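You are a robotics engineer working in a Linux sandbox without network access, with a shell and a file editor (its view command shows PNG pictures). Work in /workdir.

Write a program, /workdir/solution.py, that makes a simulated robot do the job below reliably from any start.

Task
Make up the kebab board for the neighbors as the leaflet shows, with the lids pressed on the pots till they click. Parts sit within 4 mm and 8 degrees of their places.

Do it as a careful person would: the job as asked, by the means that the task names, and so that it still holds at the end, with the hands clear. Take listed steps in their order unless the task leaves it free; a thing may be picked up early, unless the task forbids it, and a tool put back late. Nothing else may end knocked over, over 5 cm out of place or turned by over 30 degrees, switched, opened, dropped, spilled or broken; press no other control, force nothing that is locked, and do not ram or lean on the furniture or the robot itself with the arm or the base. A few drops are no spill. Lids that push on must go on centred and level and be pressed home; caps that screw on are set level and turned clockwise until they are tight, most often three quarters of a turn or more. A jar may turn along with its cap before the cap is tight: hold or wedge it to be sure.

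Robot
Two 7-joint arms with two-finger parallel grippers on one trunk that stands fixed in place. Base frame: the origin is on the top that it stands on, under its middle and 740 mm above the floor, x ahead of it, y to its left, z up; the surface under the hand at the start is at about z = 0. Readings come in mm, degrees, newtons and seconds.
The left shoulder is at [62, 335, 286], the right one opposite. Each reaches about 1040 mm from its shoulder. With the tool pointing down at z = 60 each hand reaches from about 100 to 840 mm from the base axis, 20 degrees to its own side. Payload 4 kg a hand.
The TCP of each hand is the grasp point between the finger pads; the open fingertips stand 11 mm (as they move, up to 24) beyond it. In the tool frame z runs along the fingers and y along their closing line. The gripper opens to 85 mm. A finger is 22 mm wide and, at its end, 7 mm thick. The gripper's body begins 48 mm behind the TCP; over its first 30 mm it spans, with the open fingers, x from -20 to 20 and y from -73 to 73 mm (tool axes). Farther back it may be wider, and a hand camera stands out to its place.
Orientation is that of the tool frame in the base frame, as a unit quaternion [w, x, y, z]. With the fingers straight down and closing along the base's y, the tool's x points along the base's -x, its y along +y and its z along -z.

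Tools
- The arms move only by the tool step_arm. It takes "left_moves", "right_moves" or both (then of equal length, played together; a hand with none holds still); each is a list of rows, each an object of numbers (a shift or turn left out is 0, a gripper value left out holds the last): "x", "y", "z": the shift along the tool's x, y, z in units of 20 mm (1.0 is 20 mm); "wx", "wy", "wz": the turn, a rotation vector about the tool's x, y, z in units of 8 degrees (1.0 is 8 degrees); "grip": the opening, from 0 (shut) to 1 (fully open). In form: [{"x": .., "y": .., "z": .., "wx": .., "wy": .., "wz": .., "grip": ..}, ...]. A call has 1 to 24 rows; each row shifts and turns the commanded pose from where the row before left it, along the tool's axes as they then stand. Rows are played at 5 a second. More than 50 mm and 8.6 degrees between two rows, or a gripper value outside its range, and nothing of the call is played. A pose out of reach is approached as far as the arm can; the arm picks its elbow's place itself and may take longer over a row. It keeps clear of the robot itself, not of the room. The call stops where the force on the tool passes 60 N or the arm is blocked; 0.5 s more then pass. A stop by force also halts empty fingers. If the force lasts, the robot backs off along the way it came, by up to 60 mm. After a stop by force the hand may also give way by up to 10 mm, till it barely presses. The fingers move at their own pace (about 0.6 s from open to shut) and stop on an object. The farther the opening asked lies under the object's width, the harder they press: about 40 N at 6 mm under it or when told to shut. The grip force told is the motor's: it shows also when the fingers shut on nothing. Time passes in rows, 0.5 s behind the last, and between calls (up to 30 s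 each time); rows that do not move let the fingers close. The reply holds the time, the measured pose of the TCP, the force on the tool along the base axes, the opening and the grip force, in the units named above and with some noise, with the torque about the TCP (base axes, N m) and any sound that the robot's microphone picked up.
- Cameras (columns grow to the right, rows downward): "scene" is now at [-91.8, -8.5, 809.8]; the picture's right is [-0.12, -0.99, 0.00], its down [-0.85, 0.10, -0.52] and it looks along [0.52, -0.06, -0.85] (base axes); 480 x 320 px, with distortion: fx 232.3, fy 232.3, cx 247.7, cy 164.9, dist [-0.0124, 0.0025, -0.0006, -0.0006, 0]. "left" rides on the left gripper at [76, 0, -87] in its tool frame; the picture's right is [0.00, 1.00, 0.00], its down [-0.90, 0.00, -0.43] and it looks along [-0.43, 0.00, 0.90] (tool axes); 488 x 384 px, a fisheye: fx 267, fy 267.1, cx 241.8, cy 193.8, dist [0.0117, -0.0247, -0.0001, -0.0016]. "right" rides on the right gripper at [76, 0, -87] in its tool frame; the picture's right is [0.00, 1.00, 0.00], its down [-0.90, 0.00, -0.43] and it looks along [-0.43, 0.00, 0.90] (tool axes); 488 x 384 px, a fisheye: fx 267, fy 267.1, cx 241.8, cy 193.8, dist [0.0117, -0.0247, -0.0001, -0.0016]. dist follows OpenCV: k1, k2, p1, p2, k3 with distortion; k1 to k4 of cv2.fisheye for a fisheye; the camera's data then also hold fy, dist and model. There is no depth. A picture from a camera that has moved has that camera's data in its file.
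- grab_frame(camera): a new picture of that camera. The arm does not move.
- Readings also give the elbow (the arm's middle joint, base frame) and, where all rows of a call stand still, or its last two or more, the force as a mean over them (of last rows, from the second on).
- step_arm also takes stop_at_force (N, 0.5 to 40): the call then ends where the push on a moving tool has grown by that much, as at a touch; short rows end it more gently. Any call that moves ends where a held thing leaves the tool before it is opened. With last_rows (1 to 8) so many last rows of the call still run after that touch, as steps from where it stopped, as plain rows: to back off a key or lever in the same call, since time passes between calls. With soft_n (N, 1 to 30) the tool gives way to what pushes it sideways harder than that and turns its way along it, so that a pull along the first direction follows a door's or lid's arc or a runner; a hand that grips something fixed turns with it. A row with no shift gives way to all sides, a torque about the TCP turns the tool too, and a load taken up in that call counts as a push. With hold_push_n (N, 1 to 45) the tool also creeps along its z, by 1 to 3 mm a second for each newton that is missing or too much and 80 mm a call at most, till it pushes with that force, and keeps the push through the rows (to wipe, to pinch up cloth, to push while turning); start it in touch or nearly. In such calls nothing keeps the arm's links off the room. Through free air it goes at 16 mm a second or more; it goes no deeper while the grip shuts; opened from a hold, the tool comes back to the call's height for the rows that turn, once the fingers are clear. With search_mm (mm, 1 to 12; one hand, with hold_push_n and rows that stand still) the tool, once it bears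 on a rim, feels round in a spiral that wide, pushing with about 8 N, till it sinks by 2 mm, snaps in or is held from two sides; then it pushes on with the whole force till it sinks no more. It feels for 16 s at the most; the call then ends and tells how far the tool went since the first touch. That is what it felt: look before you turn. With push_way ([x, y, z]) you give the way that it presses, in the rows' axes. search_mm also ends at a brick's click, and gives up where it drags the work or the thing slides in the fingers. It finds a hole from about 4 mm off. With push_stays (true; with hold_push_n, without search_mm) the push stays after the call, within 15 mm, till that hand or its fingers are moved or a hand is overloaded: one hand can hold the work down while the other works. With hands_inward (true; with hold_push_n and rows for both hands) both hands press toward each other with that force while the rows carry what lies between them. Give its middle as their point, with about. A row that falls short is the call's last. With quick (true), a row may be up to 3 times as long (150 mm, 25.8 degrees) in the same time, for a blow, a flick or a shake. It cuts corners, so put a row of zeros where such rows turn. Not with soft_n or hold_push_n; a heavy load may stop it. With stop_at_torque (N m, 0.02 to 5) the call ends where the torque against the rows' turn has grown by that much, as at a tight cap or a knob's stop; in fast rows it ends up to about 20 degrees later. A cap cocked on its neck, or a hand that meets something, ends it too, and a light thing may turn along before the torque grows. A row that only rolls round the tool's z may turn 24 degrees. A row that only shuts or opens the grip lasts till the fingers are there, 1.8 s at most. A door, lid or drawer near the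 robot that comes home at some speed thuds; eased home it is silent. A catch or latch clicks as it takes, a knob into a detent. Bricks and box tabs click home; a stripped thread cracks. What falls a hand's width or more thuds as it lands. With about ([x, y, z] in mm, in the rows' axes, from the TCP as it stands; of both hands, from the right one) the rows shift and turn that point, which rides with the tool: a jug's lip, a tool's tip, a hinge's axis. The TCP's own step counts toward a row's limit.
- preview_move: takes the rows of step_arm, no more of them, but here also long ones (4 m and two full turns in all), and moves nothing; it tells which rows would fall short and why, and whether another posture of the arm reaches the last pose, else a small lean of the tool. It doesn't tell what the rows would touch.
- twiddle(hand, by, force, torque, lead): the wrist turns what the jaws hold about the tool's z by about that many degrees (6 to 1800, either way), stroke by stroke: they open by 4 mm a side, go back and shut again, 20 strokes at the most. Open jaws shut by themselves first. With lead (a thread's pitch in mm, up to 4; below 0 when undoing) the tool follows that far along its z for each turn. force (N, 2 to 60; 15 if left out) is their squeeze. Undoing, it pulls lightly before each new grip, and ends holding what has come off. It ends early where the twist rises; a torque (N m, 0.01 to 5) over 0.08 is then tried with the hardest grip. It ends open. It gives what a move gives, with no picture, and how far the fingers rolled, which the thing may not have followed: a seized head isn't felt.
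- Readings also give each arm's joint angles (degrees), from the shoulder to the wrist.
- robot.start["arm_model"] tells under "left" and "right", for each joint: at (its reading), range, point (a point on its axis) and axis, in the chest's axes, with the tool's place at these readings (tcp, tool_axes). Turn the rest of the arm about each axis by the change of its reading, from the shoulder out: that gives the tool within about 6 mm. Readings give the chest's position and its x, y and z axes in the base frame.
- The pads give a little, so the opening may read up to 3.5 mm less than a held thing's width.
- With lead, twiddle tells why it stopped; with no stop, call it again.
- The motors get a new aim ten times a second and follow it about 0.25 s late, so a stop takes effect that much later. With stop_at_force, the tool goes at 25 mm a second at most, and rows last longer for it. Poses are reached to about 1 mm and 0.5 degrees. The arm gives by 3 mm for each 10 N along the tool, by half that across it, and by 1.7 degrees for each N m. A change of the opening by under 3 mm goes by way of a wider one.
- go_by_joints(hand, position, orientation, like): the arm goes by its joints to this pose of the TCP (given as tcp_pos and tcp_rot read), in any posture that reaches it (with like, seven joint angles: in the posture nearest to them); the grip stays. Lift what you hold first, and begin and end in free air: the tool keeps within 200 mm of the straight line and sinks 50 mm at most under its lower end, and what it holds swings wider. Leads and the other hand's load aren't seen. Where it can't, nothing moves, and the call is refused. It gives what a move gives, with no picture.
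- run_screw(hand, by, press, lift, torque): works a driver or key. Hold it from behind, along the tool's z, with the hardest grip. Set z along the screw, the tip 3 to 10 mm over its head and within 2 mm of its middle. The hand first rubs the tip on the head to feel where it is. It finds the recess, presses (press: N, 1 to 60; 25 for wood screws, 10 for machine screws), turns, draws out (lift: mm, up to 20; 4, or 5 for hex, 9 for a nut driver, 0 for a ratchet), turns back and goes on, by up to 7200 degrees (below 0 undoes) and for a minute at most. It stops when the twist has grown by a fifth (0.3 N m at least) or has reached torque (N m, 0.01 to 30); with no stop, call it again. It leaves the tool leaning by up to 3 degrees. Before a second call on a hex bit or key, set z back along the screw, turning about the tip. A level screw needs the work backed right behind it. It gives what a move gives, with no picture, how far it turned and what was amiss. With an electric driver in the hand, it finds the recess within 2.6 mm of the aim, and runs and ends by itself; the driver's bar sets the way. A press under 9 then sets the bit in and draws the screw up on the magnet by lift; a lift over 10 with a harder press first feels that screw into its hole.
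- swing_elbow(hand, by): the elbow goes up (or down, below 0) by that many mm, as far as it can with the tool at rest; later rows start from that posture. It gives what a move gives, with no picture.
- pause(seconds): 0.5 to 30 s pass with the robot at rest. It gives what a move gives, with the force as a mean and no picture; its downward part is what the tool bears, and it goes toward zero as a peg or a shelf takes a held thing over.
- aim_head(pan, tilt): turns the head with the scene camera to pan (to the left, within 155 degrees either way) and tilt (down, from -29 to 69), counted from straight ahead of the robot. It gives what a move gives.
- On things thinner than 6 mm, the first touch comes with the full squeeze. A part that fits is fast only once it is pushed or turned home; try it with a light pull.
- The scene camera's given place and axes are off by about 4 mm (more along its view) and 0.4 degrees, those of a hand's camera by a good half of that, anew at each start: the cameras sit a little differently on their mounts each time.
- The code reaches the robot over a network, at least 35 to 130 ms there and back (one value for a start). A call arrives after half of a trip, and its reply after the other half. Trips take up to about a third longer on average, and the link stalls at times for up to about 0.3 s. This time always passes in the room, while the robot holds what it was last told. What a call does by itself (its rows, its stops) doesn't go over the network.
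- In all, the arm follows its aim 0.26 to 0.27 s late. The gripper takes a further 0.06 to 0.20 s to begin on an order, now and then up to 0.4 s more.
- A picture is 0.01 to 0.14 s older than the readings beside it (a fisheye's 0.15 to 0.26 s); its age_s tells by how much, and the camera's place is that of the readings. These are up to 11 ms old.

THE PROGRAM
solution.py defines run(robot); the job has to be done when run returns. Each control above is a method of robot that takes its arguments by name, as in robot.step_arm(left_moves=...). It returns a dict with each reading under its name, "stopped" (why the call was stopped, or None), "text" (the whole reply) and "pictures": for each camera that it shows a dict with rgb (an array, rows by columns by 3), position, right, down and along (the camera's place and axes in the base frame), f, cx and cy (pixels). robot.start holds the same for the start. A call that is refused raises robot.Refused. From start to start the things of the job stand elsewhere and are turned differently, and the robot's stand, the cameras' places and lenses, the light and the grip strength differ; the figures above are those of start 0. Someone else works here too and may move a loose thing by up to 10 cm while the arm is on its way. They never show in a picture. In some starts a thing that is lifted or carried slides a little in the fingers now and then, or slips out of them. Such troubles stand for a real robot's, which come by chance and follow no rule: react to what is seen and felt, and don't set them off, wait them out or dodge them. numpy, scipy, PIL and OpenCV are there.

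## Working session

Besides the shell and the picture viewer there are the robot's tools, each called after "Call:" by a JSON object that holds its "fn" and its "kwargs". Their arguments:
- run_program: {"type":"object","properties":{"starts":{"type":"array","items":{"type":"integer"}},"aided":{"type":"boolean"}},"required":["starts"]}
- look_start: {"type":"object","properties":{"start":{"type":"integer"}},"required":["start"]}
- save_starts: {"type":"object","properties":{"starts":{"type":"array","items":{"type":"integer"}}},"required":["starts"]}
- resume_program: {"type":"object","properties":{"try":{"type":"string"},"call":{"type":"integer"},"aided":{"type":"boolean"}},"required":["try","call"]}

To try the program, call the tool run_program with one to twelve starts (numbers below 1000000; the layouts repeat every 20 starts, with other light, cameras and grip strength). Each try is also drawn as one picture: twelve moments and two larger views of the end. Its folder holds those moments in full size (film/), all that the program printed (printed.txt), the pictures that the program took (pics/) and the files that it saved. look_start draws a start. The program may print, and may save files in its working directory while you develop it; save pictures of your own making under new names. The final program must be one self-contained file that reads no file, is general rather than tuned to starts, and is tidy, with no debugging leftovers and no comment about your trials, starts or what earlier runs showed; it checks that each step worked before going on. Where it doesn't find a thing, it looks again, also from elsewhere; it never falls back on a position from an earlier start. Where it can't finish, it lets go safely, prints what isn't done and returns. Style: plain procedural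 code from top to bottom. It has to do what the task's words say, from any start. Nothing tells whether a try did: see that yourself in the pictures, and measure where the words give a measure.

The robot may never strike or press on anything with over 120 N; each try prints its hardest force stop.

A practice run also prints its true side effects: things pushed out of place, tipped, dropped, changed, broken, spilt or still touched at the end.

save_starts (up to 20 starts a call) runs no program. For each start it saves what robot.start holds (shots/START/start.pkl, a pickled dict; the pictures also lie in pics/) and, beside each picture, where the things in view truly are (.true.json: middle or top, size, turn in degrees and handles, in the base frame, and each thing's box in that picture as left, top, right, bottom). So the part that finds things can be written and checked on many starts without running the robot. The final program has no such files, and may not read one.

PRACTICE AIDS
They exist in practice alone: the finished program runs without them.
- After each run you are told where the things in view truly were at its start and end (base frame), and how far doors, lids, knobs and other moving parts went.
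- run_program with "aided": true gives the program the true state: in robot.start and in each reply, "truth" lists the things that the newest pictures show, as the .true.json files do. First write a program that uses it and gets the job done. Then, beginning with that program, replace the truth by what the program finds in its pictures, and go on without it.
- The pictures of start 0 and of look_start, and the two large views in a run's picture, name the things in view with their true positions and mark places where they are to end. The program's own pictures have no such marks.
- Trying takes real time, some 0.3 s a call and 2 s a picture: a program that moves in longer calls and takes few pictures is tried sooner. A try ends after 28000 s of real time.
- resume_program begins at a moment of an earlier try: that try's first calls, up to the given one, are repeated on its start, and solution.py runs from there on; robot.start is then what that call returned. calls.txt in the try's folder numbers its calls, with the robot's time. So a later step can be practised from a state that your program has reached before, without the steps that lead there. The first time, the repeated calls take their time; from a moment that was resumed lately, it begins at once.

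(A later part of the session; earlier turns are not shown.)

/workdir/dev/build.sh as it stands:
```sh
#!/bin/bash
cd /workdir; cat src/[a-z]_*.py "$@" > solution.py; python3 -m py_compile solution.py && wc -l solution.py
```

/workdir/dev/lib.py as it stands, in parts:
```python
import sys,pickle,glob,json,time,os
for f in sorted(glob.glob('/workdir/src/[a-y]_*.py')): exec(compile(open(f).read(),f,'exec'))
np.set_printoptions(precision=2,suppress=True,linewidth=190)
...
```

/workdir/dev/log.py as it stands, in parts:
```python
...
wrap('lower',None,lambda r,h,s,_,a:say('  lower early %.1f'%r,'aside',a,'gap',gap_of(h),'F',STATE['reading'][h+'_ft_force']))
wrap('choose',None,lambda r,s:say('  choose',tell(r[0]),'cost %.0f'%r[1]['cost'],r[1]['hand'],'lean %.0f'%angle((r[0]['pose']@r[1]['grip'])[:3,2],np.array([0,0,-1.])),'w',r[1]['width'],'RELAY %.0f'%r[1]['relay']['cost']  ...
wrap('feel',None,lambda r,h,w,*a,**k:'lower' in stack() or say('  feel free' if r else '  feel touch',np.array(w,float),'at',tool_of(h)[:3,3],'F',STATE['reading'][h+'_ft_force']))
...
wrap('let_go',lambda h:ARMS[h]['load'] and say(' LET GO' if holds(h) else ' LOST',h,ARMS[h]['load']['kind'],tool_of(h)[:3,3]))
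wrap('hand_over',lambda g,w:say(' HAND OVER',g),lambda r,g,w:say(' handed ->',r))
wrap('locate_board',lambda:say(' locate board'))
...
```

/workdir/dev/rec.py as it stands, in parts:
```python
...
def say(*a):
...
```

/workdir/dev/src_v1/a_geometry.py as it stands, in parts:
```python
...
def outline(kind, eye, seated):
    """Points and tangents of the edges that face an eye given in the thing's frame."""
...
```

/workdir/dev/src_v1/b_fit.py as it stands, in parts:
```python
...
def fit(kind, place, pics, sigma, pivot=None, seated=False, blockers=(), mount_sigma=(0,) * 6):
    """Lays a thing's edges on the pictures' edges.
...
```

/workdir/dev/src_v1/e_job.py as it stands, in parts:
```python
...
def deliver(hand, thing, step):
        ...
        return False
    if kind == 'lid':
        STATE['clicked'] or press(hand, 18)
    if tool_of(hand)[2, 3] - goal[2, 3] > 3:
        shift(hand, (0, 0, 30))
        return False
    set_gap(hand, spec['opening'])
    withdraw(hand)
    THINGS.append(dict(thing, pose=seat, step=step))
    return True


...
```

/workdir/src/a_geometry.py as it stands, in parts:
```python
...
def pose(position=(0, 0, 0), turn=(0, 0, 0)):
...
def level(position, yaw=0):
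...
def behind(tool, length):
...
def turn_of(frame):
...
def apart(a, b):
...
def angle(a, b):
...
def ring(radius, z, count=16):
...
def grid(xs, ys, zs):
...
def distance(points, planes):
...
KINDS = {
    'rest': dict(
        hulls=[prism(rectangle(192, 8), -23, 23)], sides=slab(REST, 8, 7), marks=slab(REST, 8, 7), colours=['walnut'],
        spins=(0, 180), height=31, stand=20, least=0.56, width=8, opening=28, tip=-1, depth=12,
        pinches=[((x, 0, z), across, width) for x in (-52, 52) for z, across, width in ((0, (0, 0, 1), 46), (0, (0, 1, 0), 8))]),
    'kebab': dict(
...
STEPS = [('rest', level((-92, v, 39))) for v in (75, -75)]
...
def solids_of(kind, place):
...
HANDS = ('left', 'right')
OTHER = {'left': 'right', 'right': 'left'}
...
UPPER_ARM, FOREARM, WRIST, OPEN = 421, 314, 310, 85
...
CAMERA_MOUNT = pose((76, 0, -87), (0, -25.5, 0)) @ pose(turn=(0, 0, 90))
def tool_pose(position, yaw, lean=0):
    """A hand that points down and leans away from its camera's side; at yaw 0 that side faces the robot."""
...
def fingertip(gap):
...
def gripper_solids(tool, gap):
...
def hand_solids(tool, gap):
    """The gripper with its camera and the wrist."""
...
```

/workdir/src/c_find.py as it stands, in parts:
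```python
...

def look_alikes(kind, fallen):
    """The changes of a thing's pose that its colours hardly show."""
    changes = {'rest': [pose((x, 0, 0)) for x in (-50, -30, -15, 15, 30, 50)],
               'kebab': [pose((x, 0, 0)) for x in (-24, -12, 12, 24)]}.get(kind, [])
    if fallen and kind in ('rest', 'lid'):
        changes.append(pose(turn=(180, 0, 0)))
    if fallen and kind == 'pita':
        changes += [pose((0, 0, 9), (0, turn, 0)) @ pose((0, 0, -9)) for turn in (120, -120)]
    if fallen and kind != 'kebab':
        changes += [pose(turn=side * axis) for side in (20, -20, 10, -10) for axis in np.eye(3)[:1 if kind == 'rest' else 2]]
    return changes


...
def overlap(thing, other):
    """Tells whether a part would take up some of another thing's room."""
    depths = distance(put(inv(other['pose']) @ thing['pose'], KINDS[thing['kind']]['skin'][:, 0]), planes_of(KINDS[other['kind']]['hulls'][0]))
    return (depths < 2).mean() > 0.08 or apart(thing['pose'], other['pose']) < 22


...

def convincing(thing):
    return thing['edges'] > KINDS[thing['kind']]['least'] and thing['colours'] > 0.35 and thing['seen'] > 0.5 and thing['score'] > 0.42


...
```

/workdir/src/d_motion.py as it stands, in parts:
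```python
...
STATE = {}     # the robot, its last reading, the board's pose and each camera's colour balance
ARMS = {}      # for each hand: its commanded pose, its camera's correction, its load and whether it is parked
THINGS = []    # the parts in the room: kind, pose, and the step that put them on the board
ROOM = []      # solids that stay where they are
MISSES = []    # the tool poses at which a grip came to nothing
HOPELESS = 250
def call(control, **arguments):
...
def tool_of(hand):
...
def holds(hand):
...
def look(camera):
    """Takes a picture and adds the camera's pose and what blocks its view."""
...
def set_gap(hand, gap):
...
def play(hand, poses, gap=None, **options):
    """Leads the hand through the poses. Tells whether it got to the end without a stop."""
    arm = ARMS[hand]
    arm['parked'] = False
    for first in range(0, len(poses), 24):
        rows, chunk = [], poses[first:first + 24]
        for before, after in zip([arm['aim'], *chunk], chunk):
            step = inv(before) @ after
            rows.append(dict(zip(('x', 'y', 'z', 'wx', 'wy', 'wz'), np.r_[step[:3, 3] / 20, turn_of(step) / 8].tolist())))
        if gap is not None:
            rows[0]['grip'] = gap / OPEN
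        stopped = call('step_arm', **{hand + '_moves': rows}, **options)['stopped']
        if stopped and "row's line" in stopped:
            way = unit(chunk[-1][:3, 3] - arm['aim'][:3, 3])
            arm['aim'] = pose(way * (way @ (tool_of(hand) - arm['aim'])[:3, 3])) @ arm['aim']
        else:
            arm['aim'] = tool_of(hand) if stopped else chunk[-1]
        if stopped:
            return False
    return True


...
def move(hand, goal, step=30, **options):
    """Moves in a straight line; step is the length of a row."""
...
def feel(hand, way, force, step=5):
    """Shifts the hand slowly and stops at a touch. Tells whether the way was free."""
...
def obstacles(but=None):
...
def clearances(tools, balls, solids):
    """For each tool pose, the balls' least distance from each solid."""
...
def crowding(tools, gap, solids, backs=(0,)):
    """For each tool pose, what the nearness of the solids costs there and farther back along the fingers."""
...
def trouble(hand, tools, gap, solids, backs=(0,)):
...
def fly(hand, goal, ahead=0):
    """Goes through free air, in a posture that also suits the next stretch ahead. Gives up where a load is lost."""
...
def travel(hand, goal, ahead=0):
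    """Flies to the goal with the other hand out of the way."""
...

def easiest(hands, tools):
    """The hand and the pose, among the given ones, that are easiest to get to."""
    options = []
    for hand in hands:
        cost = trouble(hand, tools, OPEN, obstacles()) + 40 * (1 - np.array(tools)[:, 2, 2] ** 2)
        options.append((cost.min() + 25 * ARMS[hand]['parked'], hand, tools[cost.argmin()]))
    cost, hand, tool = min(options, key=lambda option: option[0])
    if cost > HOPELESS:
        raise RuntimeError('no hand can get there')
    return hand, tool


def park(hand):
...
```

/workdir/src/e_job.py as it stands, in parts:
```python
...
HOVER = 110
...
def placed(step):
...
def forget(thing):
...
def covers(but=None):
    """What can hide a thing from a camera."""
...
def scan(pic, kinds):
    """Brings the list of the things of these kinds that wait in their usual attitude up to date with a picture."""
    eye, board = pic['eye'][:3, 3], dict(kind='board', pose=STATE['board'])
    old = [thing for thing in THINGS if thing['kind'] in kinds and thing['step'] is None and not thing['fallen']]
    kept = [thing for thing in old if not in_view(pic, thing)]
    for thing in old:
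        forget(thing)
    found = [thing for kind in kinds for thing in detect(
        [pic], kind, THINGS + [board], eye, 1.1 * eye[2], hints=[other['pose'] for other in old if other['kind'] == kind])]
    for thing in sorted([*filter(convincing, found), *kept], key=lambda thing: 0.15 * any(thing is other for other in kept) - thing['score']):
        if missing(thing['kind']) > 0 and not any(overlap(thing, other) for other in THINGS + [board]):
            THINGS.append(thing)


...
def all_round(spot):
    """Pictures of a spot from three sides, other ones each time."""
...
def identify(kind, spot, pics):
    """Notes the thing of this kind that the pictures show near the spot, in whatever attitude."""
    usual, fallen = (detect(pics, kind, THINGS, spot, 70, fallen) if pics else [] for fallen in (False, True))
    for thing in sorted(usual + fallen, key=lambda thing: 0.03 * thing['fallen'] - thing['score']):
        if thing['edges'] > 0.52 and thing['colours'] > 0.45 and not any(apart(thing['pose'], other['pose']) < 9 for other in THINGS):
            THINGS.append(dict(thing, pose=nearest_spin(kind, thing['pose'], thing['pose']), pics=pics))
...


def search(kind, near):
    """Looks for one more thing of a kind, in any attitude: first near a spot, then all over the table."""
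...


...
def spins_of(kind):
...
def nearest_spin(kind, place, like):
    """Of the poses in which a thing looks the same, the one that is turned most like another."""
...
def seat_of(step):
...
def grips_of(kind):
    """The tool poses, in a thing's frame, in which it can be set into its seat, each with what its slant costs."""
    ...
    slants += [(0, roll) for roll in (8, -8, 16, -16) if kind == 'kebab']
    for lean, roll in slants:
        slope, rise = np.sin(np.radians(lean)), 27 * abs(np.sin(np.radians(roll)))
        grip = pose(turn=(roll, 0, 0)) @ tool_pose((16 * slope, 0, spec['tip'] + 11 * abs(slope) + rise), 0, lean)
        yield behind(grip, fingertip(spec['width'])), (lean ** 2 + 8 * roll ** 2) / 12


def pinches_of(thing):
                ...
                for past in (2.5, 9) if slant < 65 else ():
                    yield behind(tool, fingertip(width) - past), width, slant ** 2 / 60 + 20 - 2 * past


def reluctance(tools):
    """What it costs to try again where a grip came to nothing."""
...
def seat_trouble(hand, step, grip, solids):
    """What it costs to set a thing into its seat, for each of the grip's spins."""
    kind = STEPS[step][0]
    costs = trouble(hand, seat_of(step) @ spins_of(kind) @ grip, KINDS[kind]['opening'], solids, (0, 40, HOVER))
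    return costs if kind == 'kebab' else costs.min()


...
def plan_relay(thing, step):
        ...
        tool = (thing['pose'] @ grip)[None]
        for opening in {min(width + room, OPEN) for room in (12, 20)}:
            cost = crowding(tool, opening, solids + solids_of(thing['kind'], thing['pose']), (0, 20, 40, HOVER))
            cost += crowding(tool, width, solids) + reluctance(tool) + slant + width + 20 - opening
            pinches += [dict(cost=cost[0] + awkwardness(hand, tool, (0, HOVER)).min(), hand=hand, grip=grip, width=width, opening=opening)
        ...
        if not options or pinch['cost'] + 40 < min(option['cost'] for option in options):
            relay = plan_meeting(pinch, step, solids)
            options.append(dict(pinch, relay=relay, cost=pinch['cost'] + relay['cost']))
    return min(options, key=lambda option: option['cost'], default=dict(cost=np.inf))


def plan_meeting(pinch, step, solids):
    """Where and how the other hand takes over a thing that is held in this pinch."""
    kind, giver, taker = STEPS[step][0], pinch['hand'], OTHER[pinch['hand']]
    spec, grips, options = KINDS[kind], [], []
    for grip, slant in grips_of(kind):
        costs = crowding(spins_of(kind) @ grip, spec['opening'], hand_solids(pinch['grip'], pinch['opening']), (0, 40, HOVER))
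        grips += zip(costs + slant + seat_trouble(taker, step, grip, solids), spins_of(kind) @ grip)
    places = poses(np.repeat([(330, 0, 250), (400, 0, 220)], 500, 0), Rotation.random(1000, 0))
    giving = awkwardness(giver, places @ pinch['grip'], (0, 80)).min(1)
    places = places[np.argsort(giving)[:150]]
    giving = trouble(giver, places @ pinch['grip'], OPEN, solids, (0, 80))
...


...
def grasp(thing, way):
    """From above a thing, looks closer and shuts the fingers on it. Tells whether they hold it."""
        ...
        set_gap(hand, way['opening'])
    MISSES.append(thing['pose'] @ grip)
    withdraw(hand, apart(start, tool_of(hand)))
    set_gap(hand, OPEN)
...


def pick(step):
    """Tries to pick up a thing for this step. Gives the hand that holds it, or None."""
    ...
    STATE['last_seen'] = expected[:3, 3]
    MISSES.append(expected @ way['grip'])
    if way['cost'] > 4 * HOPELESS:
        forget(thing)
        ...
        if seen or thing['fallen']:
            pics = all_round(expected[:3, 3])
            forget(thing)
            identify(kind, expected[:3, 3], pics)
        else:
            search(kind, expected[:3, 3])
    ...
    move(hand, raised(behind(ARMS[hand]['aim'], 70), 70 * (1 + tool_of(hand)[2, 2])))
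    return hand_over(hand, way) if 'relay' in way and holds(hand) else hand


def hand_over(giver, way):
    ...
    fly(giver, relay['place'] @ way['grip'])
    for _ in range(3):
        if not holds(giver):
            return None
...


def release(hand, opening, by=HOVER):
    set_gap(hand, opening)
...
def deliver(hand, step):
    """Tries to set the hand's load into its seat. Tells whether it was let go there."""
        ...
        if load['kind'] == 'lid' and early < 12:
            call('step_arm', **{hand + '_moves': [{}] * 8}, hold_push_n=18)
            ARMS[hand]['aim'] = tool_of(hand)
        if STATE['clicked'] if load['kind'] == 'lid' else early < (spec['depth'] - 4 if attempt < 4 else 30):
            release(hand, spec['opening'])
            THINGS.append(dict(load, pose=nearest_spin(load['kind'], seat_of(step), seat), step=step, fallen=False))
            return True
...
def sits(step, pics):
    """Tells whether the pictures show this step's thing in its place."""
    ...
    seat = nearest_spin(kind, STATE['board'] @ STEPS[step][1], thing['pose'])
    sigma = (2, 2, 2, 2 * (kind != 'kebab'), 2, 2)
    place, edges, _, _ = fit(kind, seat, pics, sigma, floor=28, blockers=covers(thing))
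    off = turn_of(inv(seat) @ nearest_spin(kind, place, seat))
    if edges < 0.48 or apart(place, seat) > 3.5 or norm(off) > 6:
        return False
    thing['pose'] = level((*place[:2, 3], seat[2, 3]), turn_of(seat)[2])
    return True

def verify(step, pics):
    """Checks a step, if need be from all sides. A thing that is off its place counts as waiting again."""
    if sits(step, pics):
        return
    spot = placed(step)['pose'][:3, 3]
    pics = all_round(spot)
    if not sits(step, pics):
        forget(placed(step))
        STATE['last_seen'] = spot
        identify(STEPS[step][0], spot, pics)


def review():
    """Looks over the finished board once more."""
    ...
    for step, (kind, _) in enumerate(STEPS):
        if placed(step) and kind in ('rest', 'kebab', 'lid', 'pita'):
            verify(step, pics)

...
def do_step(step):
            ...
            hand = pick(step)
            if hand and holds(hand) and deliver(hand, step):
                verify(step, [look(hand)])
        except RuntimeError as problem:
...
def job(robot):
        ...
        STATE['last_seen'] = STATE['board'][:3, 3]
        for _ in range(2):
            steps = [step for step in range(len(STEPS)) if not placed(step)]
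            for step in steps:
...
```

View /workdir/out/a.png

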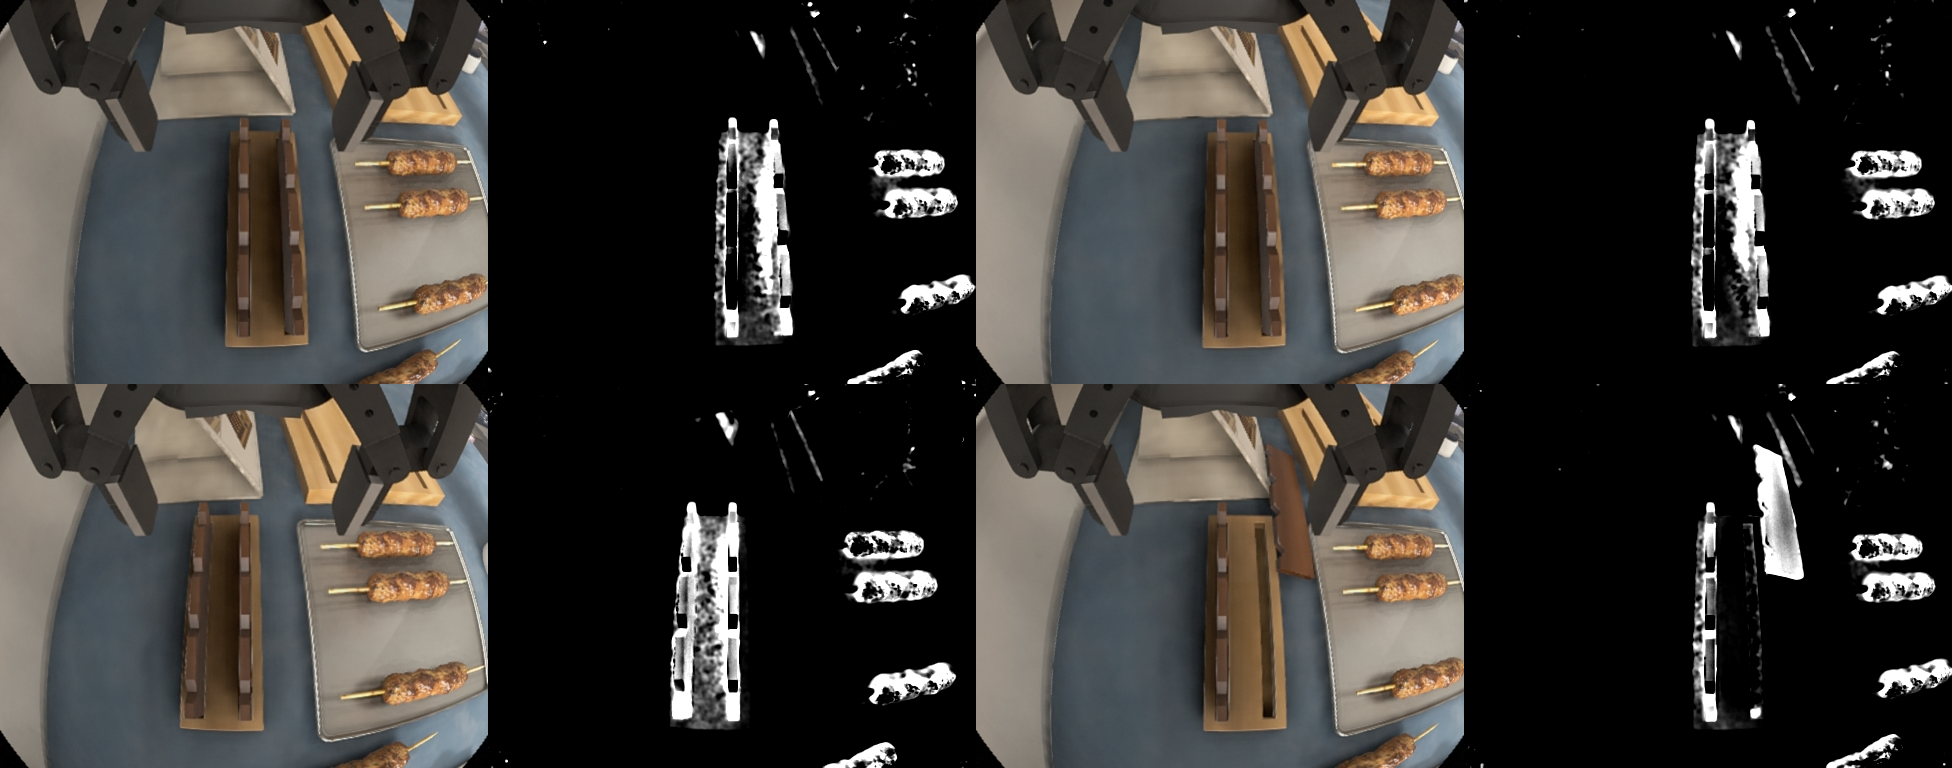

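```bash
cd /workdir && cp -r src dev/src_v2 && python3 - <<'E'
import re
def sub(f,a,b,n=1):
    s=open('src/'+f).read(); assert s.count(a)>=1,(f,a); assert n!=1 or s.count(a)==1,(f,a,s.count(a)); open('src/'+f,'w').write(s.replace(a,b))
A,B,C,D,E='a_geometry.py','b_fit.py','c_find.py','d_motion.py','e_job.py'
sub(A,"pinches=[((x, 0, z), across, width) for x in (-52, 52) for z, across, width in ((0, (0, 0, 1), 46), (0, (0, 1, 0), 8))]),",
 "pinches=[((x, 0, 0), across, width) for x in (-86, -52, 0, 52, 86) for across, width in (((0, 0, 1), 46), ((0, 1, 0), 8))]),")
sub(C,'''def look_alikes(kind, fallen):
    """The changes of a thing's pose that its colours hardly show."""
    changes = {'rest': [pose((x, 0, 0)) for x in (-50, -30, -15, 15, 30, 50)],
               'kebab': [pose((x, 0, 0)) for x in (-24, -12, 12, 24)]}.get(kind, [])
    if fallen and kind in ('rest', 'lid'):
        changes.append(pose(turn=(180, 0, 0)))
    if fallen and kind == 'pita':
        changes += [pose((0, 0, 9), (0, turn, 0)) @ pose((0, 0, -9)) for turn in (120, -120)]
    if fallen and kind != 'kebab':
        changes += [pose(turn=side * axis) for side in (20, -20, 10, -10) for axis in np.eye(3)[:1 if kind == 'rest' else 2]]
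    return changes
''','''def upsets(kind):
    """The ways to turn a thing over in which it keeps nearly its outline."""
    if kind == 'pita':
        return [pose((0, 0, 10), (0, turn, 0)) @ pose((0, 0, -10)) for turn in (114, -114)]
    return [pose(turn=(180, 0, 0))] if kind in ('rest', 'lid') else []


def look_alikes(kind, fallen):
    """The changes of a thing's pose that its colours hardly show."""
    changes = [pose((x, 0, 0)) for x in {'rest': (-50, -30, -15, 15, 30, 50), 'kebab': (-24, -12, 12, 24)}.get(kind, ())]
    if fallen and kind != 'kebab':
        tilts = [pose(turn=side * axis) for side in (20, -20, 10, -10) for axis in np.eye(3)[:1 if kind == 'rest' else 2]]
        changes += upsets(kind) + tilts + upsets(kind)
    return changes
''')
sub(C,"    return (depths < 2).mean() > 0.08 or apart(thing['pose'], other['pose']) < 22",
      "    return (depths < 2).mean() > (0.25 if thing['kind'] == other['kind'] else 0.08) or apart(thing['pose'], other['pose']) < 22")
sub(C,'''def convincing(thing):
    return thing['edges'] > KINDS[thing['kind']]['least'] and thing['colours'] > 0.35 and thing['seen'] > 0.5 and thing['score'] > 0.42
''','''def convincing(thing, earlier):
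    """Tells whether a find is sure. Clear edges are enough where such a thing was seen earlier."""
    spare = thing['edges'] - KINDS[thing['kind']]['least']
    if spare > 0.1 and any(other['kind'] == thing['kind'] and apart(other['pose'], thing['pose']) < 5 for other in earlier):
        return True
    return spare > 0 and thing['colours'] > 0.35 and thing['seen'] > 0.5 and thing['score'] > 0.42
''')
sub(E,"    for thing in sorted([*filter(convincing, found), *kept], key=lambda thing: 0.15 * any(thing is other for other in kept) - thing['score']):",
"""    found = [thing for thing in found if convincing(thing, old)]
    for thing in sorted(found + kept, key=lambda thing: 0.15 * any(thing is other for other in kept) - thing['score']):""")
sub(E,"        if thing['edges'] > 0.52 and thing['colours'] > 0.45 and not any(apart(thing['pose'], other['pose']) < 9 for other in THINGS):",
"""        sure = thing['edges'] > 0.52 and thing['colours'] > 0.45 or thing['edges'] > 0.66 and thing['colours'] > 0.25
        if sure and not any(apart(thing['pose'], other['pose']) < 9 for other in THINGS):""")
sub(E,'''def search(kind, near):''','''def find_again(thing, spot):
    """Looks at a thing that is not as expected from all sides, and notes it anew."""
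    pics = all_round(spot)
    forget(thing)
    STATE['last_seen'] = spot
    identify(thing['kind'], spot, pics)


def search(kind, near):''')
sub(E,'''    for lean, roll in slants:
        slope, rise = np.sin(np.radians(lean)), 27 * abs(np.sin(np.radians(roll)))
        grip = pose(turn=(roll, 0, 0)) @ tool_pose((16 * slope, 0, spec['tip'] + 11 * abs(slope) + rise), 0, lean)
        yield behind(grip, fingertip(spec['width'])), (lean ** 2 + 8 * roll ** 2) / 12
''','''    for along in {'rest': (0, 50, -50), 'kebab': (0, 25, -25)}.get(kind, (0,)):
        for lean, roll in slants:
            slope, rise = np.sin(np.radians(lean)), 27 * abs(np.sin(np.radians(roll)))
            grip = pose(turn=(roll, 0, 0)) @ tool_pose((along + 16 * slope, 0, spec['tip'] + 11 * abs(slope) + rise), 0, lean)
            yield behind(grip, fingertip(spec['width'])), (lean ** 2 + 8 * roll ** 2) / 12 + 60 * (along != 0)
''')
sub(E,"width, slant ** 2 / 60 + 20 - 2 * past","width, slant ** 2 / 60 + 20 - 2 * past + (middle[0] / 20) ** 2")
sub(E,"for room in (12, 20)}","for room in (9, 13, 20)}")
sub(E,"+ reluctance(tool) + slant + width + 20 - opening","+ reluctance(tool) + slant + (width + 20 - opening) ** 2 / 8")
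sub(E,'''    spec, grips, options = KINDS[kind], [], []
    for grip, slant in grips_of(kind):
        costs = crowding(spins_of(kind) @ grip, spec['opening'], hand_solids(pinch['grip'], pinch['opening']), (0, 40, HOVER))
        grips += zip(costs + slant + seat_trouble(taker, step, grip, solids), spins_of(kind) @ grip)
''','''    spec, grips, options = KINDS[kind], [], []
    in_the_way = hand_solids(pinch['grip'], pinch['width']) + gripper_solids(pinch['grip'], pinch['opening'])
    for grip, slant in grips_of(kind):
        tools = spins_of(kind) @ grip
        costs = crowding(tools, spec['opening'], in_the_way, (0, 40, HOVER)) + reluctance(inv(pinch['grip']) @ tools)
        grips += zip(costs + slant + seat_trouble(taker, step, grip, solids), tools)
''')
sub(E,"    MISSES.append(thing['pose'] @ grip)\n    withdraw","    MISSES.extend([thing['pose'] @ grip, thing['pose'] @ grip @ level((0, 0, 0), 180)])\n    withdraw")
sub(E,'''def pick(step):''','''def drag(thing):
    """Draws a thing, with the shut fingertips pressed on it, toward more room. Gives the spot where it should now be."""
    solids, skin = obstacles(thing), KINDS[thing['kind']]['skin'][:, 0]
    ways = np.r_[ring(15, 0), ring(28, 0), ring(42, 0)]
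    places = np.array([[pose(share * way) @ thing['pose'] for share in (0, 0.5, 1)] for way in ways])
    room = clearances(places, np.c_[skin, np.zeros(len(skin))], solids)
    blocked = np.maximum(np.minimum(room[:, :1], 1) - 1 - room, 0).sum((1, 2))
    way = ways[np.argmin((np.maximum(30 - room[:, 2], 0) ** 2).sum(1) + 300 * blocked)]
    line = thing['pose'][:3, 3] + grid([0], [0], range(100))
    top = line[distance(line, solids_of(thing['kind'], thing['pose'])[0]).clip(0)[::-1].argmin() * -1 - 1]
    tools = np.array([behind(tool_pose(top, yaw, lean), fingertip(0)) for yaw in range(0, 360, 30) for lean in (-15, 0, 15)])
    hand, tool = easiest(HANDS, tools, 0, solids, crowding(pose(way) @ tools, 0, solids))
    travel(hand, behind(tool, 80), 80)
    set_gap(hand, 0)
    if move(hand, behind(tool, 20), 12, stop_at_force=8) and not feel(hand, 26 * tool[:3, 2], 4):
        play(hand, [pose(share * way) @ ARMS[hand]['aim'] for share in np.linspace(-0.3, 1, 20).clip(0)], hold_push_n=6)
    release(hand, 0, 80)
    return top + way


def pick(step):''')
sub(E,'''    MISSES.append(expected @ way['grip'])
    if way['cost'] > 4 * HOPELESS:''','''    if (thing['fallen'] or kind in ('kebab', 'lid')) and way['cost'] > 600 - 100 * len(MISSES):
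        MISSES.clear()
        find_again(thing, drag(thing))
        return None
    MISSES.append(expected @ way['grip'])
    if way['cost'] > 4 * HOPELESS:''')
sub(E,'''            pics = all_round(expected[:3, 3])
            forget(thing)
            identify(kind, expected[:3, 3], pics)
''','''            find_again(thing, expected[:3, 3])
''')
s=open('src/'+E).read(); i=s.index('    return hand_over(hand, way) if'); j=s.index('def release(')
s=s[:i]+'''    return hand_over(way, step) if 'relay' in way else hand


def hand_over(pinch, step):
    """Passes what is held in this pinch to the other hand. Gives that hand, or None where it does not get it."""
    giver, taker = pinch['hand'], OTHER[pinch['hand']]
    load = ARMS[giver]['load']
    for _ in range(4):
        relay = plan_meeting(dict(pinch, grip=inv(load['in_hand'])), step, obstacles())
        if holds(giver):
            travel(giver, relay['place'] @ inv(load['in_hand']))
        if not holds(giver):
            return None
        tool, expected = tool_of(giver), tool_of(giver) @ load['in_hand']
        fly(taker, behind(expected @ relay['grip'], HOVER), HOVER)
        pics = [look(giver), look(taker)]
        starts = [tool @ pose((0, 0, slide)) @ load['in_hand'] @ upset for slide in (0, 6, 12) for upset in (np.eye(4), *upsets(load['kind']))]
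        fits = [fit(load['kind'], start, pics, (3, 1.5, 3, 3, 4, 3), pivot=tool) for start in starts]
        found = max(fits, key=lambda result: result[1] + 0.04 * result[0][:3, 2] @ expected[:3, 2])[0]
        thing = dict(load, pose=nearest_spin(load['kind'], found, expected), pics=pics)
        if holds(giver) and angle(found[:3, 2], expected[:3, 2]) < 20:
            if grasp(thing, relay):
                ARMS[taker]['load']['pose'] = level((*load['pose'][:2, 3], 50))
                release(giver, pinch['opening'], 80)
                park(giver)
                return taker
            MISSES.append(load['in_hand'] @ relay['grip'])
        load['pose'], load['in_hand'] = load['pose'] @ inv(expected) @ thing['pose'], inv(tool) @ thing['pose']
    return None


'''+s[j:]
open('src/'+E,'w').write(s)
sub(E,"""            relay = plan_meeting(pinch, step, solids)
            options.append(dict(pinch, relay=relay, cost=pinch['cost'] + relay['cost']))""",
"""            options.append(dict(pinch, relay=True, cost=pinch['cost'] + plan_meeting(pinch, step, solids)['cost']))""")
sub(E,'''    sigma = (2, 2, 2, 2 * (kind != 'kebab'), 2, 2)
    place, edges, _, _ = fit(kind, seat, pics, sigma, floor=28, blockers=covers(thing))
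    off = turn_of(inv(seat) @ nearest_spin(kind, place, seat))
    if edges < 0.48 or apart(place, seat) > 3.5 or norm(off) > 6:
        return False
''','''    sigma = (2, 2, 2, 2 * (kind != 'kebab'), 2, 2)
    place, edges, _, _ = fit(kind, seat, pics, sigma, floor=28, blockers=covers(thing))
    upset = max((fit(kind, place @ change, pics, sigma, floor=28, blockers=covers(thing))[1] for change in upsets(kind)), default=0)
    off = turn_of(inv(seat) @ nearest_spin(kind, place, seat))
    if edges < max(0.48, upset - 0.03) or apart(place, seat) > 3.5 or norm(off) > 6:
        return False
''')
sub(E,'''    if sits(step, pics):
        return
    spot = placed(step)['pose'][:3, 3]
    pics = all_round(spot)
    if not sits(step, pics):
        forget(placed(step))
        STATE['last_seen'] = spot
        identify(STEPS[step][0], spot, pics)
''','''    spot = placed(step)['pose'][:3, 3]
    if not sits(step, pics) and not sits(step, all_round(spot)):
        find_again(placed(step), spot)
''')
sub(E,'''    kind = STEPS[step][0]
    for _ in range(14):''','''    kind = STEPS[step][0]
    MISSES.clear()
    for _ in range(20):''')
sub(E,'''            if hand and holds(hand) and deliver(hand, step):
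                verify(step, [look(hand)])''','''            load = hand and holds(hand) and ARMS[hand]['load']
            if load and deliver(hand, step):
                verify(step, all_round(seat_of(step)[:3, 3]) if load['fallen'] else [look(hand)])''')
sub(E,"        for _ in range(2):\n            steps","        for _ in range(3):\n            steps")
sub(D,'''            arm['aim'] = tool_of(hand) if stopped else chunk[-1]''','''            arm['aim'] = tool_of(hand) if stopped or 'hold_push_n' in options else chunk[-1]''')
sub(E,'''            call('step_arm', **{hand + '_moves': [{}] * 8}, hold_push_n=18)
            ARMS[hand]['aim'] = tool_of(hand)
''','''            play(hand, [ARMS[hand]['aim']] * 8, hold_push_n=18)
''')
sub(D,'''def easiest(hands, tools):
    """The hand and the pose, among the given ones, that are easiest to get to."""
    options = []
    for hand in hands:
        cost = trouble(hand, tools, OPEN, obstacles()) + 40 * (1 - np.array(tools)[:, 2, 2] ** 2)''','''def easiest(hands, tools, gap=OPEN, solids=None, extra=0):
    """The hand and the pose, among the given ones, that are easiest to get to."""
    options = []
    for hand in hands:
        cost = trouble(hand, tools, gap, solids or obstacles()) + 40 * (1 - np.array(tools)[:, 2, 2] ** 2) + extra''')
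sub(E,'''    line = thing['pose'][:3, 3] + grid([0], [0], range(100))
    top = line[distance(line, solids_of(thing['kind'], thing['pose'])[0]).clip(0)[::-1].argmin() * -1 - 1]
''','''    plumb = thing['pose'][:3, 3] + grid([0], [0], range(100))
    top = plumb[distance(plumb, solids_of(thing['kind'], thing['pose'])[0]) < 0][-1]
''')
E
sed -i "s/'RELAY %.0f'%r\[1\]\['relay'\]\['cost'\]/'RELAY'/; s/wrap('hand_over',lambda g,w:say(' HAND OVER',g),lambda r,g,w:say(' handed ->',r))/wrap('hand_over',lambda g,w:say(' HAND OVER',g['hand']),lambda r,g,w:say(' handed ->',r))\nwrap('drag',lambda t:say(' DRAG',tell(t)),lambda r,t:say(' dragged to',r))\nwrap('plan_meeting',None,lambda r,*a:'hand_over' in stack() and say('  meeting cost %.0f'%r['cost']))/" dev/log.py; grep -n "drag\|RELAY" dev/log.py | cut -c1-120; sed -n 1,12p runs/017_start26/calls.txt; grep -n "" runs/017_start26/calls.txt | sed -n 125,135p
```

```text
24:wrap('choose',None,lambda r,s:say('  choose',tell(r[0]),'cost %.0f'%r[1]['cost'],r[1]['hand'],'lean %.0f'%angle((r[0]
34:wrap('drag',lambda t:say(' DRAG',tell(t)),lambda r,t:say(' dragged to',r))
1 3.7 s go_by_joints
2 7.2 s go_by_joints
3 13.4 s go_by_joints
4 21.1 s go_by_joints
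5 22.2 s aim_head
6 23.3 s pause
7 23.3 s grab_frame
8 31.4 s go_by_joints
9 36.6 s go_by_joints
10 37.6 s pause
11 37.7 s grab_frame
12 42.1 s go_by_joints
125:125 280.6 s step_arm
126:126 283.3 s go_by_joints
127:127 284.7 s step_arm
128:128 286.8 s step_arm
129:129 288.1 s step_arm
130:130 288.9 s step_arm
131:131 290.3 s step_arm
132:132 291.6 s go_by_joints
133:133 292.7 s pause
134:134 292.8 s grab_frame
135:135 297.5 s go_by_joints
```

```bash
cd /workdir && cat > dev/mkresume.py <<'E'
"""usage: mkresume.py RUN:START:CALL[:NSTEPS] ...   -> dev/resume_state.py"""
exec(open('/workdir/dev/lib.py').read())
import base64,zlib
out=[]
for a in sys.argv[1:]:
    r,s,c,*n=a.split(':'); d=f'/workdir/runs/{r}_start{s}'; c=int(c)
    ps=[pickle.load(open(f,'rb')) for f in sorted(glob.glob(d+'/p[0-9]*.pkl'))]
    p=next(p for p in ps if p['call']>c)
    mounts={h:next(inv(q['tool']@CAMERA_MOUNT)@q['eye'] for q in ps[::-1] if q['camera']==h) for h in HANDS}
    t=float(open(d+'/calls.txt').read().split('\n')[c-1].split()[1])
    L=[x for x in pickle.load(open(d+'/calls.pkl','rb')) if x['n']<=c][-1]['r']
    out.append(dict(name=a,t=t,tcp=np.r_[L['left_tcp_pos'],L['right_tcp_pos']],things=p['things'],board=p['board'],wall=p['wall'],leaflets=p['leaflets'],room=p['room'],balance=p['white'],mounts=mounts,n=int(n[0]) if n else 1,camera=p['camera'],near=p['tool'][:3,3]))
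    print(a,t,p['stack'],len(p['things']))
open('/workdir/dev/resume_state.py','w').write('''import base64,zlib
SAVED=pickle.loads(zlib.decompress(base64.b64decode(%r)))
def survey():
    s=min(SAVED,key=lambda s:norm(s['tcp']-np.r_[tool_of('left')[:3,3],tool_of('right')[:3,3]])); say('RESUME',s['name'])
    STATE.update(board=s['board'],wall=s['wall'],leaflets=s['leaflets'],balance=s['balance']); THINGS[:]=[dict(t,pics=[]) for t in s['things']]; ROOM[:]=s['room']
    for h in HANDS: ARMS[h].update(mount=s['mounts'][h],parked=abs(tool_of(h)[1,3])>640 and tool_of(h)[2,3]>320)
    STATE['last_seen']=s['near']
    for step in [x for x in range(len(STEPS)) if not placed(x)][:s['n']]: do_step(step)
    if all(placed(x) for x in range(len(STEPS))):
        review()
        for step in [x for x in range(len(STEPS)) if not placed(x)]: do_step(step)
    raise RuntimeError('end of test')
'''%base64.b64encode(zlib.compress(pickle.dumps(out))).decode())
E
python3 dev/mkresume.py 017:26:131 017:25:135:2 017:27:460 017:24:708:0 && dev/build.sh dev/rec.py dev/log.py dev/resume_state.py
```

```text
017:26:131 290.3 ['harness', 'job', 'do_step', 'search', 'glance', 'view'] 14
017:25:135:2 391.8 ['harness', 'job', 'do_step', 'search', 'glance', 'view'] 14
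017:27:460 955.5 ['harness', 'job', 'do_step', 'search', 'glance', 'view'] 14
017:24:708:0 1284.4 ['harness', 'job', 'do_step'] 15
1691 solution.py
```

Call:
{"fn": "resume_program", "kwargs": {"try": "017_start26", "call": 131, "aided": true}}

```text
start 26: the program ran to its end; ended at 511 s after 104 calls; force stops 0; side effects: none; picture: runs/018_start26/film.png
truly, at the start (base frame, mm): serving board middle [336.0, -18.0, 14.0], turned 94.0 degrees; skewer rest middle [493.0, 353.0, 31.0], turned -90.0 degrees; skewer rest middle [533.0, 353.0, 31.0], turned -90.0 degrees; lamb kebab middle [305.0, 485.0, 13.0], turned -179.0 degrees; lamb kebab middle [335.0, 358.0, 17.0], turned -1.0 degrees; lamb kebab middle [335.0, 306.0, 17.0], turned 1.0 degrees; lamb kebab middle [300.0, 254.0, 17.0], turned -179.0 degrees; rice pot middle [402.0, -297.0, 21.0], turned 83.0 degrees; toasted pita middle [479.0, -300.0, 47.0], turned -88.0 degrees; tzatziki pot middle [374.0, -405.0, 21.0], turned -154.0 degrees; toasted pita middle [483.0, -399.0, 47.0], turned -88.0 degrees; harissa pot middle [101.0, -227.0, 21.0], turned 135.0 degrees; toasted pita middle [487.0, -499.0, 47.0], turned -88.0 degrees; pot lid middle [238.0, -434.0, 5.0], turned 89.0 degrees; pot lid middle [589.0, -308.0, 5.0], turned -123.0 degrees; pot lid middle [348.0, -521.0, 5.0], turned 14.0 degrees
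truly, at the end (base frame, mm): serving board middle [336.0, -18.0, 14.0], turned 94.0 degrees; skewer rest middle [417.0, -106.0, 39.0], turned -86.0 degrees; skewer rest middle [534.0, 345.0, 36.0], turned -90.0 degrees; lamb kebab middle [305.0, 485.0, 13.0], turned -179.0 degrees; lamb kebab middle [335.0, 358.0, 17.0], turned -1.0 degrees; lamb kebab middle [335.0, 306.0, 17.0], turned 1.0 degrees; lamb kebab middle [300.0, 254.0, 17.0], turned -179.0 degrees; rice pot middle [402.0, -297.0, 21.0], turned 83.0 degrees; toasted pita middle [479.0, -300.0, 47.0], turned -88.0 degrees; tzatziki pot middle [374.0, -405.0, 21.0], turned -154.0 degrees; toasted pita middle [483.0, -399.0, 47.0], turned -88.0 degrees; harissa pot middle [101.0, -227.0, 21.0], turned 135.0 degrees; toasted pita middle [487.0, -499.0, 47.0], turned -88.0 degrees; pot lid middle [238.0, -434.0, 5.0], turned 89.0 degrees; pot lid middle [589.0, -308.0, 5.0], turned -123.0 degrees; pot lid middle [348.0, -521.0, 5.0], turned 14.0 degrees
Stopped: end of test
Not done: kebab (step 3), kebab (step 4), kebab (step 5), kebab (step 6), rice (step 7), tzatziki (step 8), harissa (step 9), lid (step 10), lid (step 11), lid (step 12), pita (step 13), pita (step 14), pita (step 15)
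```

```bash
cd /workdir && cut -c1-190 runs/018_start26/log.txt | grep -v "fit refit\|fit measure" | head -60
```

```text
[0 t288 p0] RESUME 017:26:131
[0 t288 p0] STEP 1 rest
[0 t288 p0]  SEARCH rest [422.6  52.7 239.8]
[3 t290 p1]     detect 1 ['rest(F) [467.  42.  21.] t87 y93 e0.70 c0.79', 'rest(F) [463.  45.  51.] t112 y-88 e0.58 c0.73']
[12 t306 p4]     detect 3 []
[12 t306 p4]     detect 3 ['rest(F) [472.  46.   4.] t90 y-84 e0.68 c0.64']
[12 t306 p4]   IDENTIFY rest [466.5  42.2  21.2] 3 -> ['rest(F) [472.  46.   4.] t90 y-84 e0.68 c0.64']
[12 t306 p4]  search done; missing 0
[12 t306 p4]   choose rest(F) [472.  46.   4.] t90 y-84 e0.68 c0.64 cost 450 left lean 0 w 46 RELAY
[21 t336 p6]   feel touch [ -0.3   0.5 -35.1] at [481.6 -40.4  47.3] F [-0.6, 0.6, 1.3]
[24 t339 p6]   grasp -> False gap 85.3
[33 t352 p9]     detect 3 []
[33 t352 p9]     detect 3 ['rest(F) [472.  46.   4.] t89 y96 e0.75 c0.58', 'rest(F) [461.   2.  28.] t154 y93 e0.50 c0.47']
[33 t352 p9]   IDENTIFY rest [472.   45.6   4.1] 3 -> ['rest(F) [472.  46.   4.] t89 y96 e0.75 c0.58']
[33 t352 p9]  pick -> None
[33 t352 p9]   choose rest(F) [472.  46.   4.] t89 y96 e0.75 c0.58 cost 14339 left lean 90 w 8 
[33 t352 p9]  DRAG rest(F) [472.  46.   4.] t89 y96 e0.75 c0.58
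[37 t379 p9]   feel touch [ -0.  -0. -26.] at [471.7  45.9  31.7] F [-0.3, 0.8, 1.6]
[41 t387 p9]  dragged to [482.8  71.7   6.8]
[50 t404 p12]     detect 3 []
[50 t404 p12]     detect 3 ['rest(F) [483.  69.   4.] t90 y-84 e0.75 c0.63']
[50 t404 p12]   IDENTIFY rest [482.8  71.7   6.8] 3 -> ['rest(F) [483.  69.   4.] t90 y-84 e0.75 c0.63']
[50 t404 p12]  pick -> None
[50 t404 p12]   choose rest(F) [483.  69.   4.] t90 y-84 e0.75 c0.63 cost 56 left lean 0 w 46 RELAY
[59 t432 p14]   feel free [  0.3   0.1 -37. ] at [488.2  17.1  23.1] F [-0.6, -0.4, -0.4]
[60 t434 p14]   grasp -> True gap 45.8
[62 t436 p14]  HAND OVER left
[62 t436 p14]   meeting cost 12
[68 t446 p16]   fit hand_over rest n2 q 0.78 v 0.79 moved [-0.6  1.2 -0.1  0.5 -0.1  0.1] err [ 0.9  0.3 -0.3] tilt 86/86
[68 t446 p16]   fit hand_over rest n2 q 0.64 v 0.76 moved [-0.7 -1.3  0.3  0.6  0.2 -0.1] err [ 0.9  0.4 -0.4] tilt 94/86
[68 t446 p16]   fit hand_over rest n2 q 0.78 v 0.79 moved [-0.7 -4.7 -0.1  0.8 -0.1  0.2] err [ 1.   0.3 -0.4] tilt 85/86
[68 t446 p16]   fit hand_over rest n2 q 0.64 v 0.76 moved [-0.7  4.7  0.3  0.7  0.3 -0.1] err [ 1.   0.5 -0.5] tilt 95/86
[68 t446 p16]   fit hand_over rest n2 q 0.43 v 0.82 moved [-1.4 -2.6 -0.7  1.5 -2.2 -0. ] err [ 4.9  1.4 -7.6] tilt 84/86
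[68 t446 p16]   fit hand_over rest n2 q 0.63 v 0.76 moved [-0.7 10.4  0.3  1.3  0.2 -0.1] err [ 1.1  0.5 -0.7] tilt 95/86
[74 t456 p17]   feel free [-8.7 34.8 -3.5] at [335.8 -22.9 251.6] F [-0.4, 0.4, -0.2]
[75 t457 p17]   grasp -> True gap 8.1
[80 t471 p17]  handed -> right
[80 t471 p17]  pick -> ('right', 'gap', 8.1, array([335.9, -23. , 251.4,  15.4,  86. ]), array([-28,  55, -42, 124, -66,  56, -85]))
[91 t487 p19]   lower early 0.3 aside 0 gap 8.1 F [0.1, -0.5, 0.8]
[94 t491 p19]  deliver -> True gap 84.7 [ 414.3 -107.1  173.4   93.8    0.3] [  32   23    1  103   -1   52 -117]
[103 t505 p22]   fit sits rest n3 q 0.71 v 1.00 moved [ 0.9  0.2 -0.1 -0.1  0.  -0. ] err [-0.   0.  -0.1] tilt 0/0
[103 t505 p22]   fit sits rest n3 q 0.67 v 1.00 moved [ 0.4  0.1  0.3 -0.1  0.1 -0. ] err [-0.1 -0.3 -0.3] tilt 180/0
[104 t511 p22] end; cpu 58 wall 472
```

```bash
cd /workdir && cat > dev/ed.py <<'E'
def sub(f,a,b):
    s=open('/workdir/src/'+f).read(); assert s.count(a)==1,(f,a,s.count(a)); open('/workdir/src/'+f,'w').write(s.replace(a,b))
A,B,C,D,E='a_geometry.py','b_fit.py','c_find.py','d_motion.py','e_job.py'
E
python3 - <<'E'
exec(open('dev/ed.py').read())
sub(E,"way['cost'] > 600 - 100 * len(MISSES)","way['cost'] > 400 - 70 * len(MISSES)")
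sub(E,"    upset = max((fit(kind, place @ change, pics, sigma, floor=28, blockers=covers(thing))[1] for change in upsets(kind)), default=0)\n",
"    rivals = [fit(kind, place @ upset, pics, sigma, floor=28, blockers=covers(thing))[1] for upset in upsets(kind) if thing['fallen']]\n")
sub(E,"edges < max(0.48, upset - 0.03) or","edges + 0.04 < max([0.52, *rivals]) or")
sub(E,"    thing['pose'] = level((*place[:2, 3], seat[2, 3]), turn_of(seat)[2])\n","    thing.update(pose=level((*place[:2, 3], seat[2, 3]), turn_of(seat)[2]), fallen=False)\n")
sub(E,"    if not sits(step, pics) and not sits(step, all_round(spot)):","    if (placed(step)['fallen'] or not sits(step, pics)) and not sits(step, all_round(spot)):")
sub(E,"step=step, fallen=False))","step=step))")
sub(E,'''            load = hand and holds(hand) and ARMS[hand]['load']
            if load and deliver(hand, step):
                verify(step, all_round(seat_of(step)[:3, 3]) if load['fallen'] else [look(hand)])''','''            if hand and holds(hand) and deliver(hand, step):
                verify(step, [look(hand)])''')
sub(E,"kind in ('rest', 'kebab', 'lid', 'pita'):\n            verify","kind in ('kebab', 'lid', 'pita'):\n            verify")
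E
dev/build.sh dev/rec.py dev/log.py
```

```text
1678 solution.py
```

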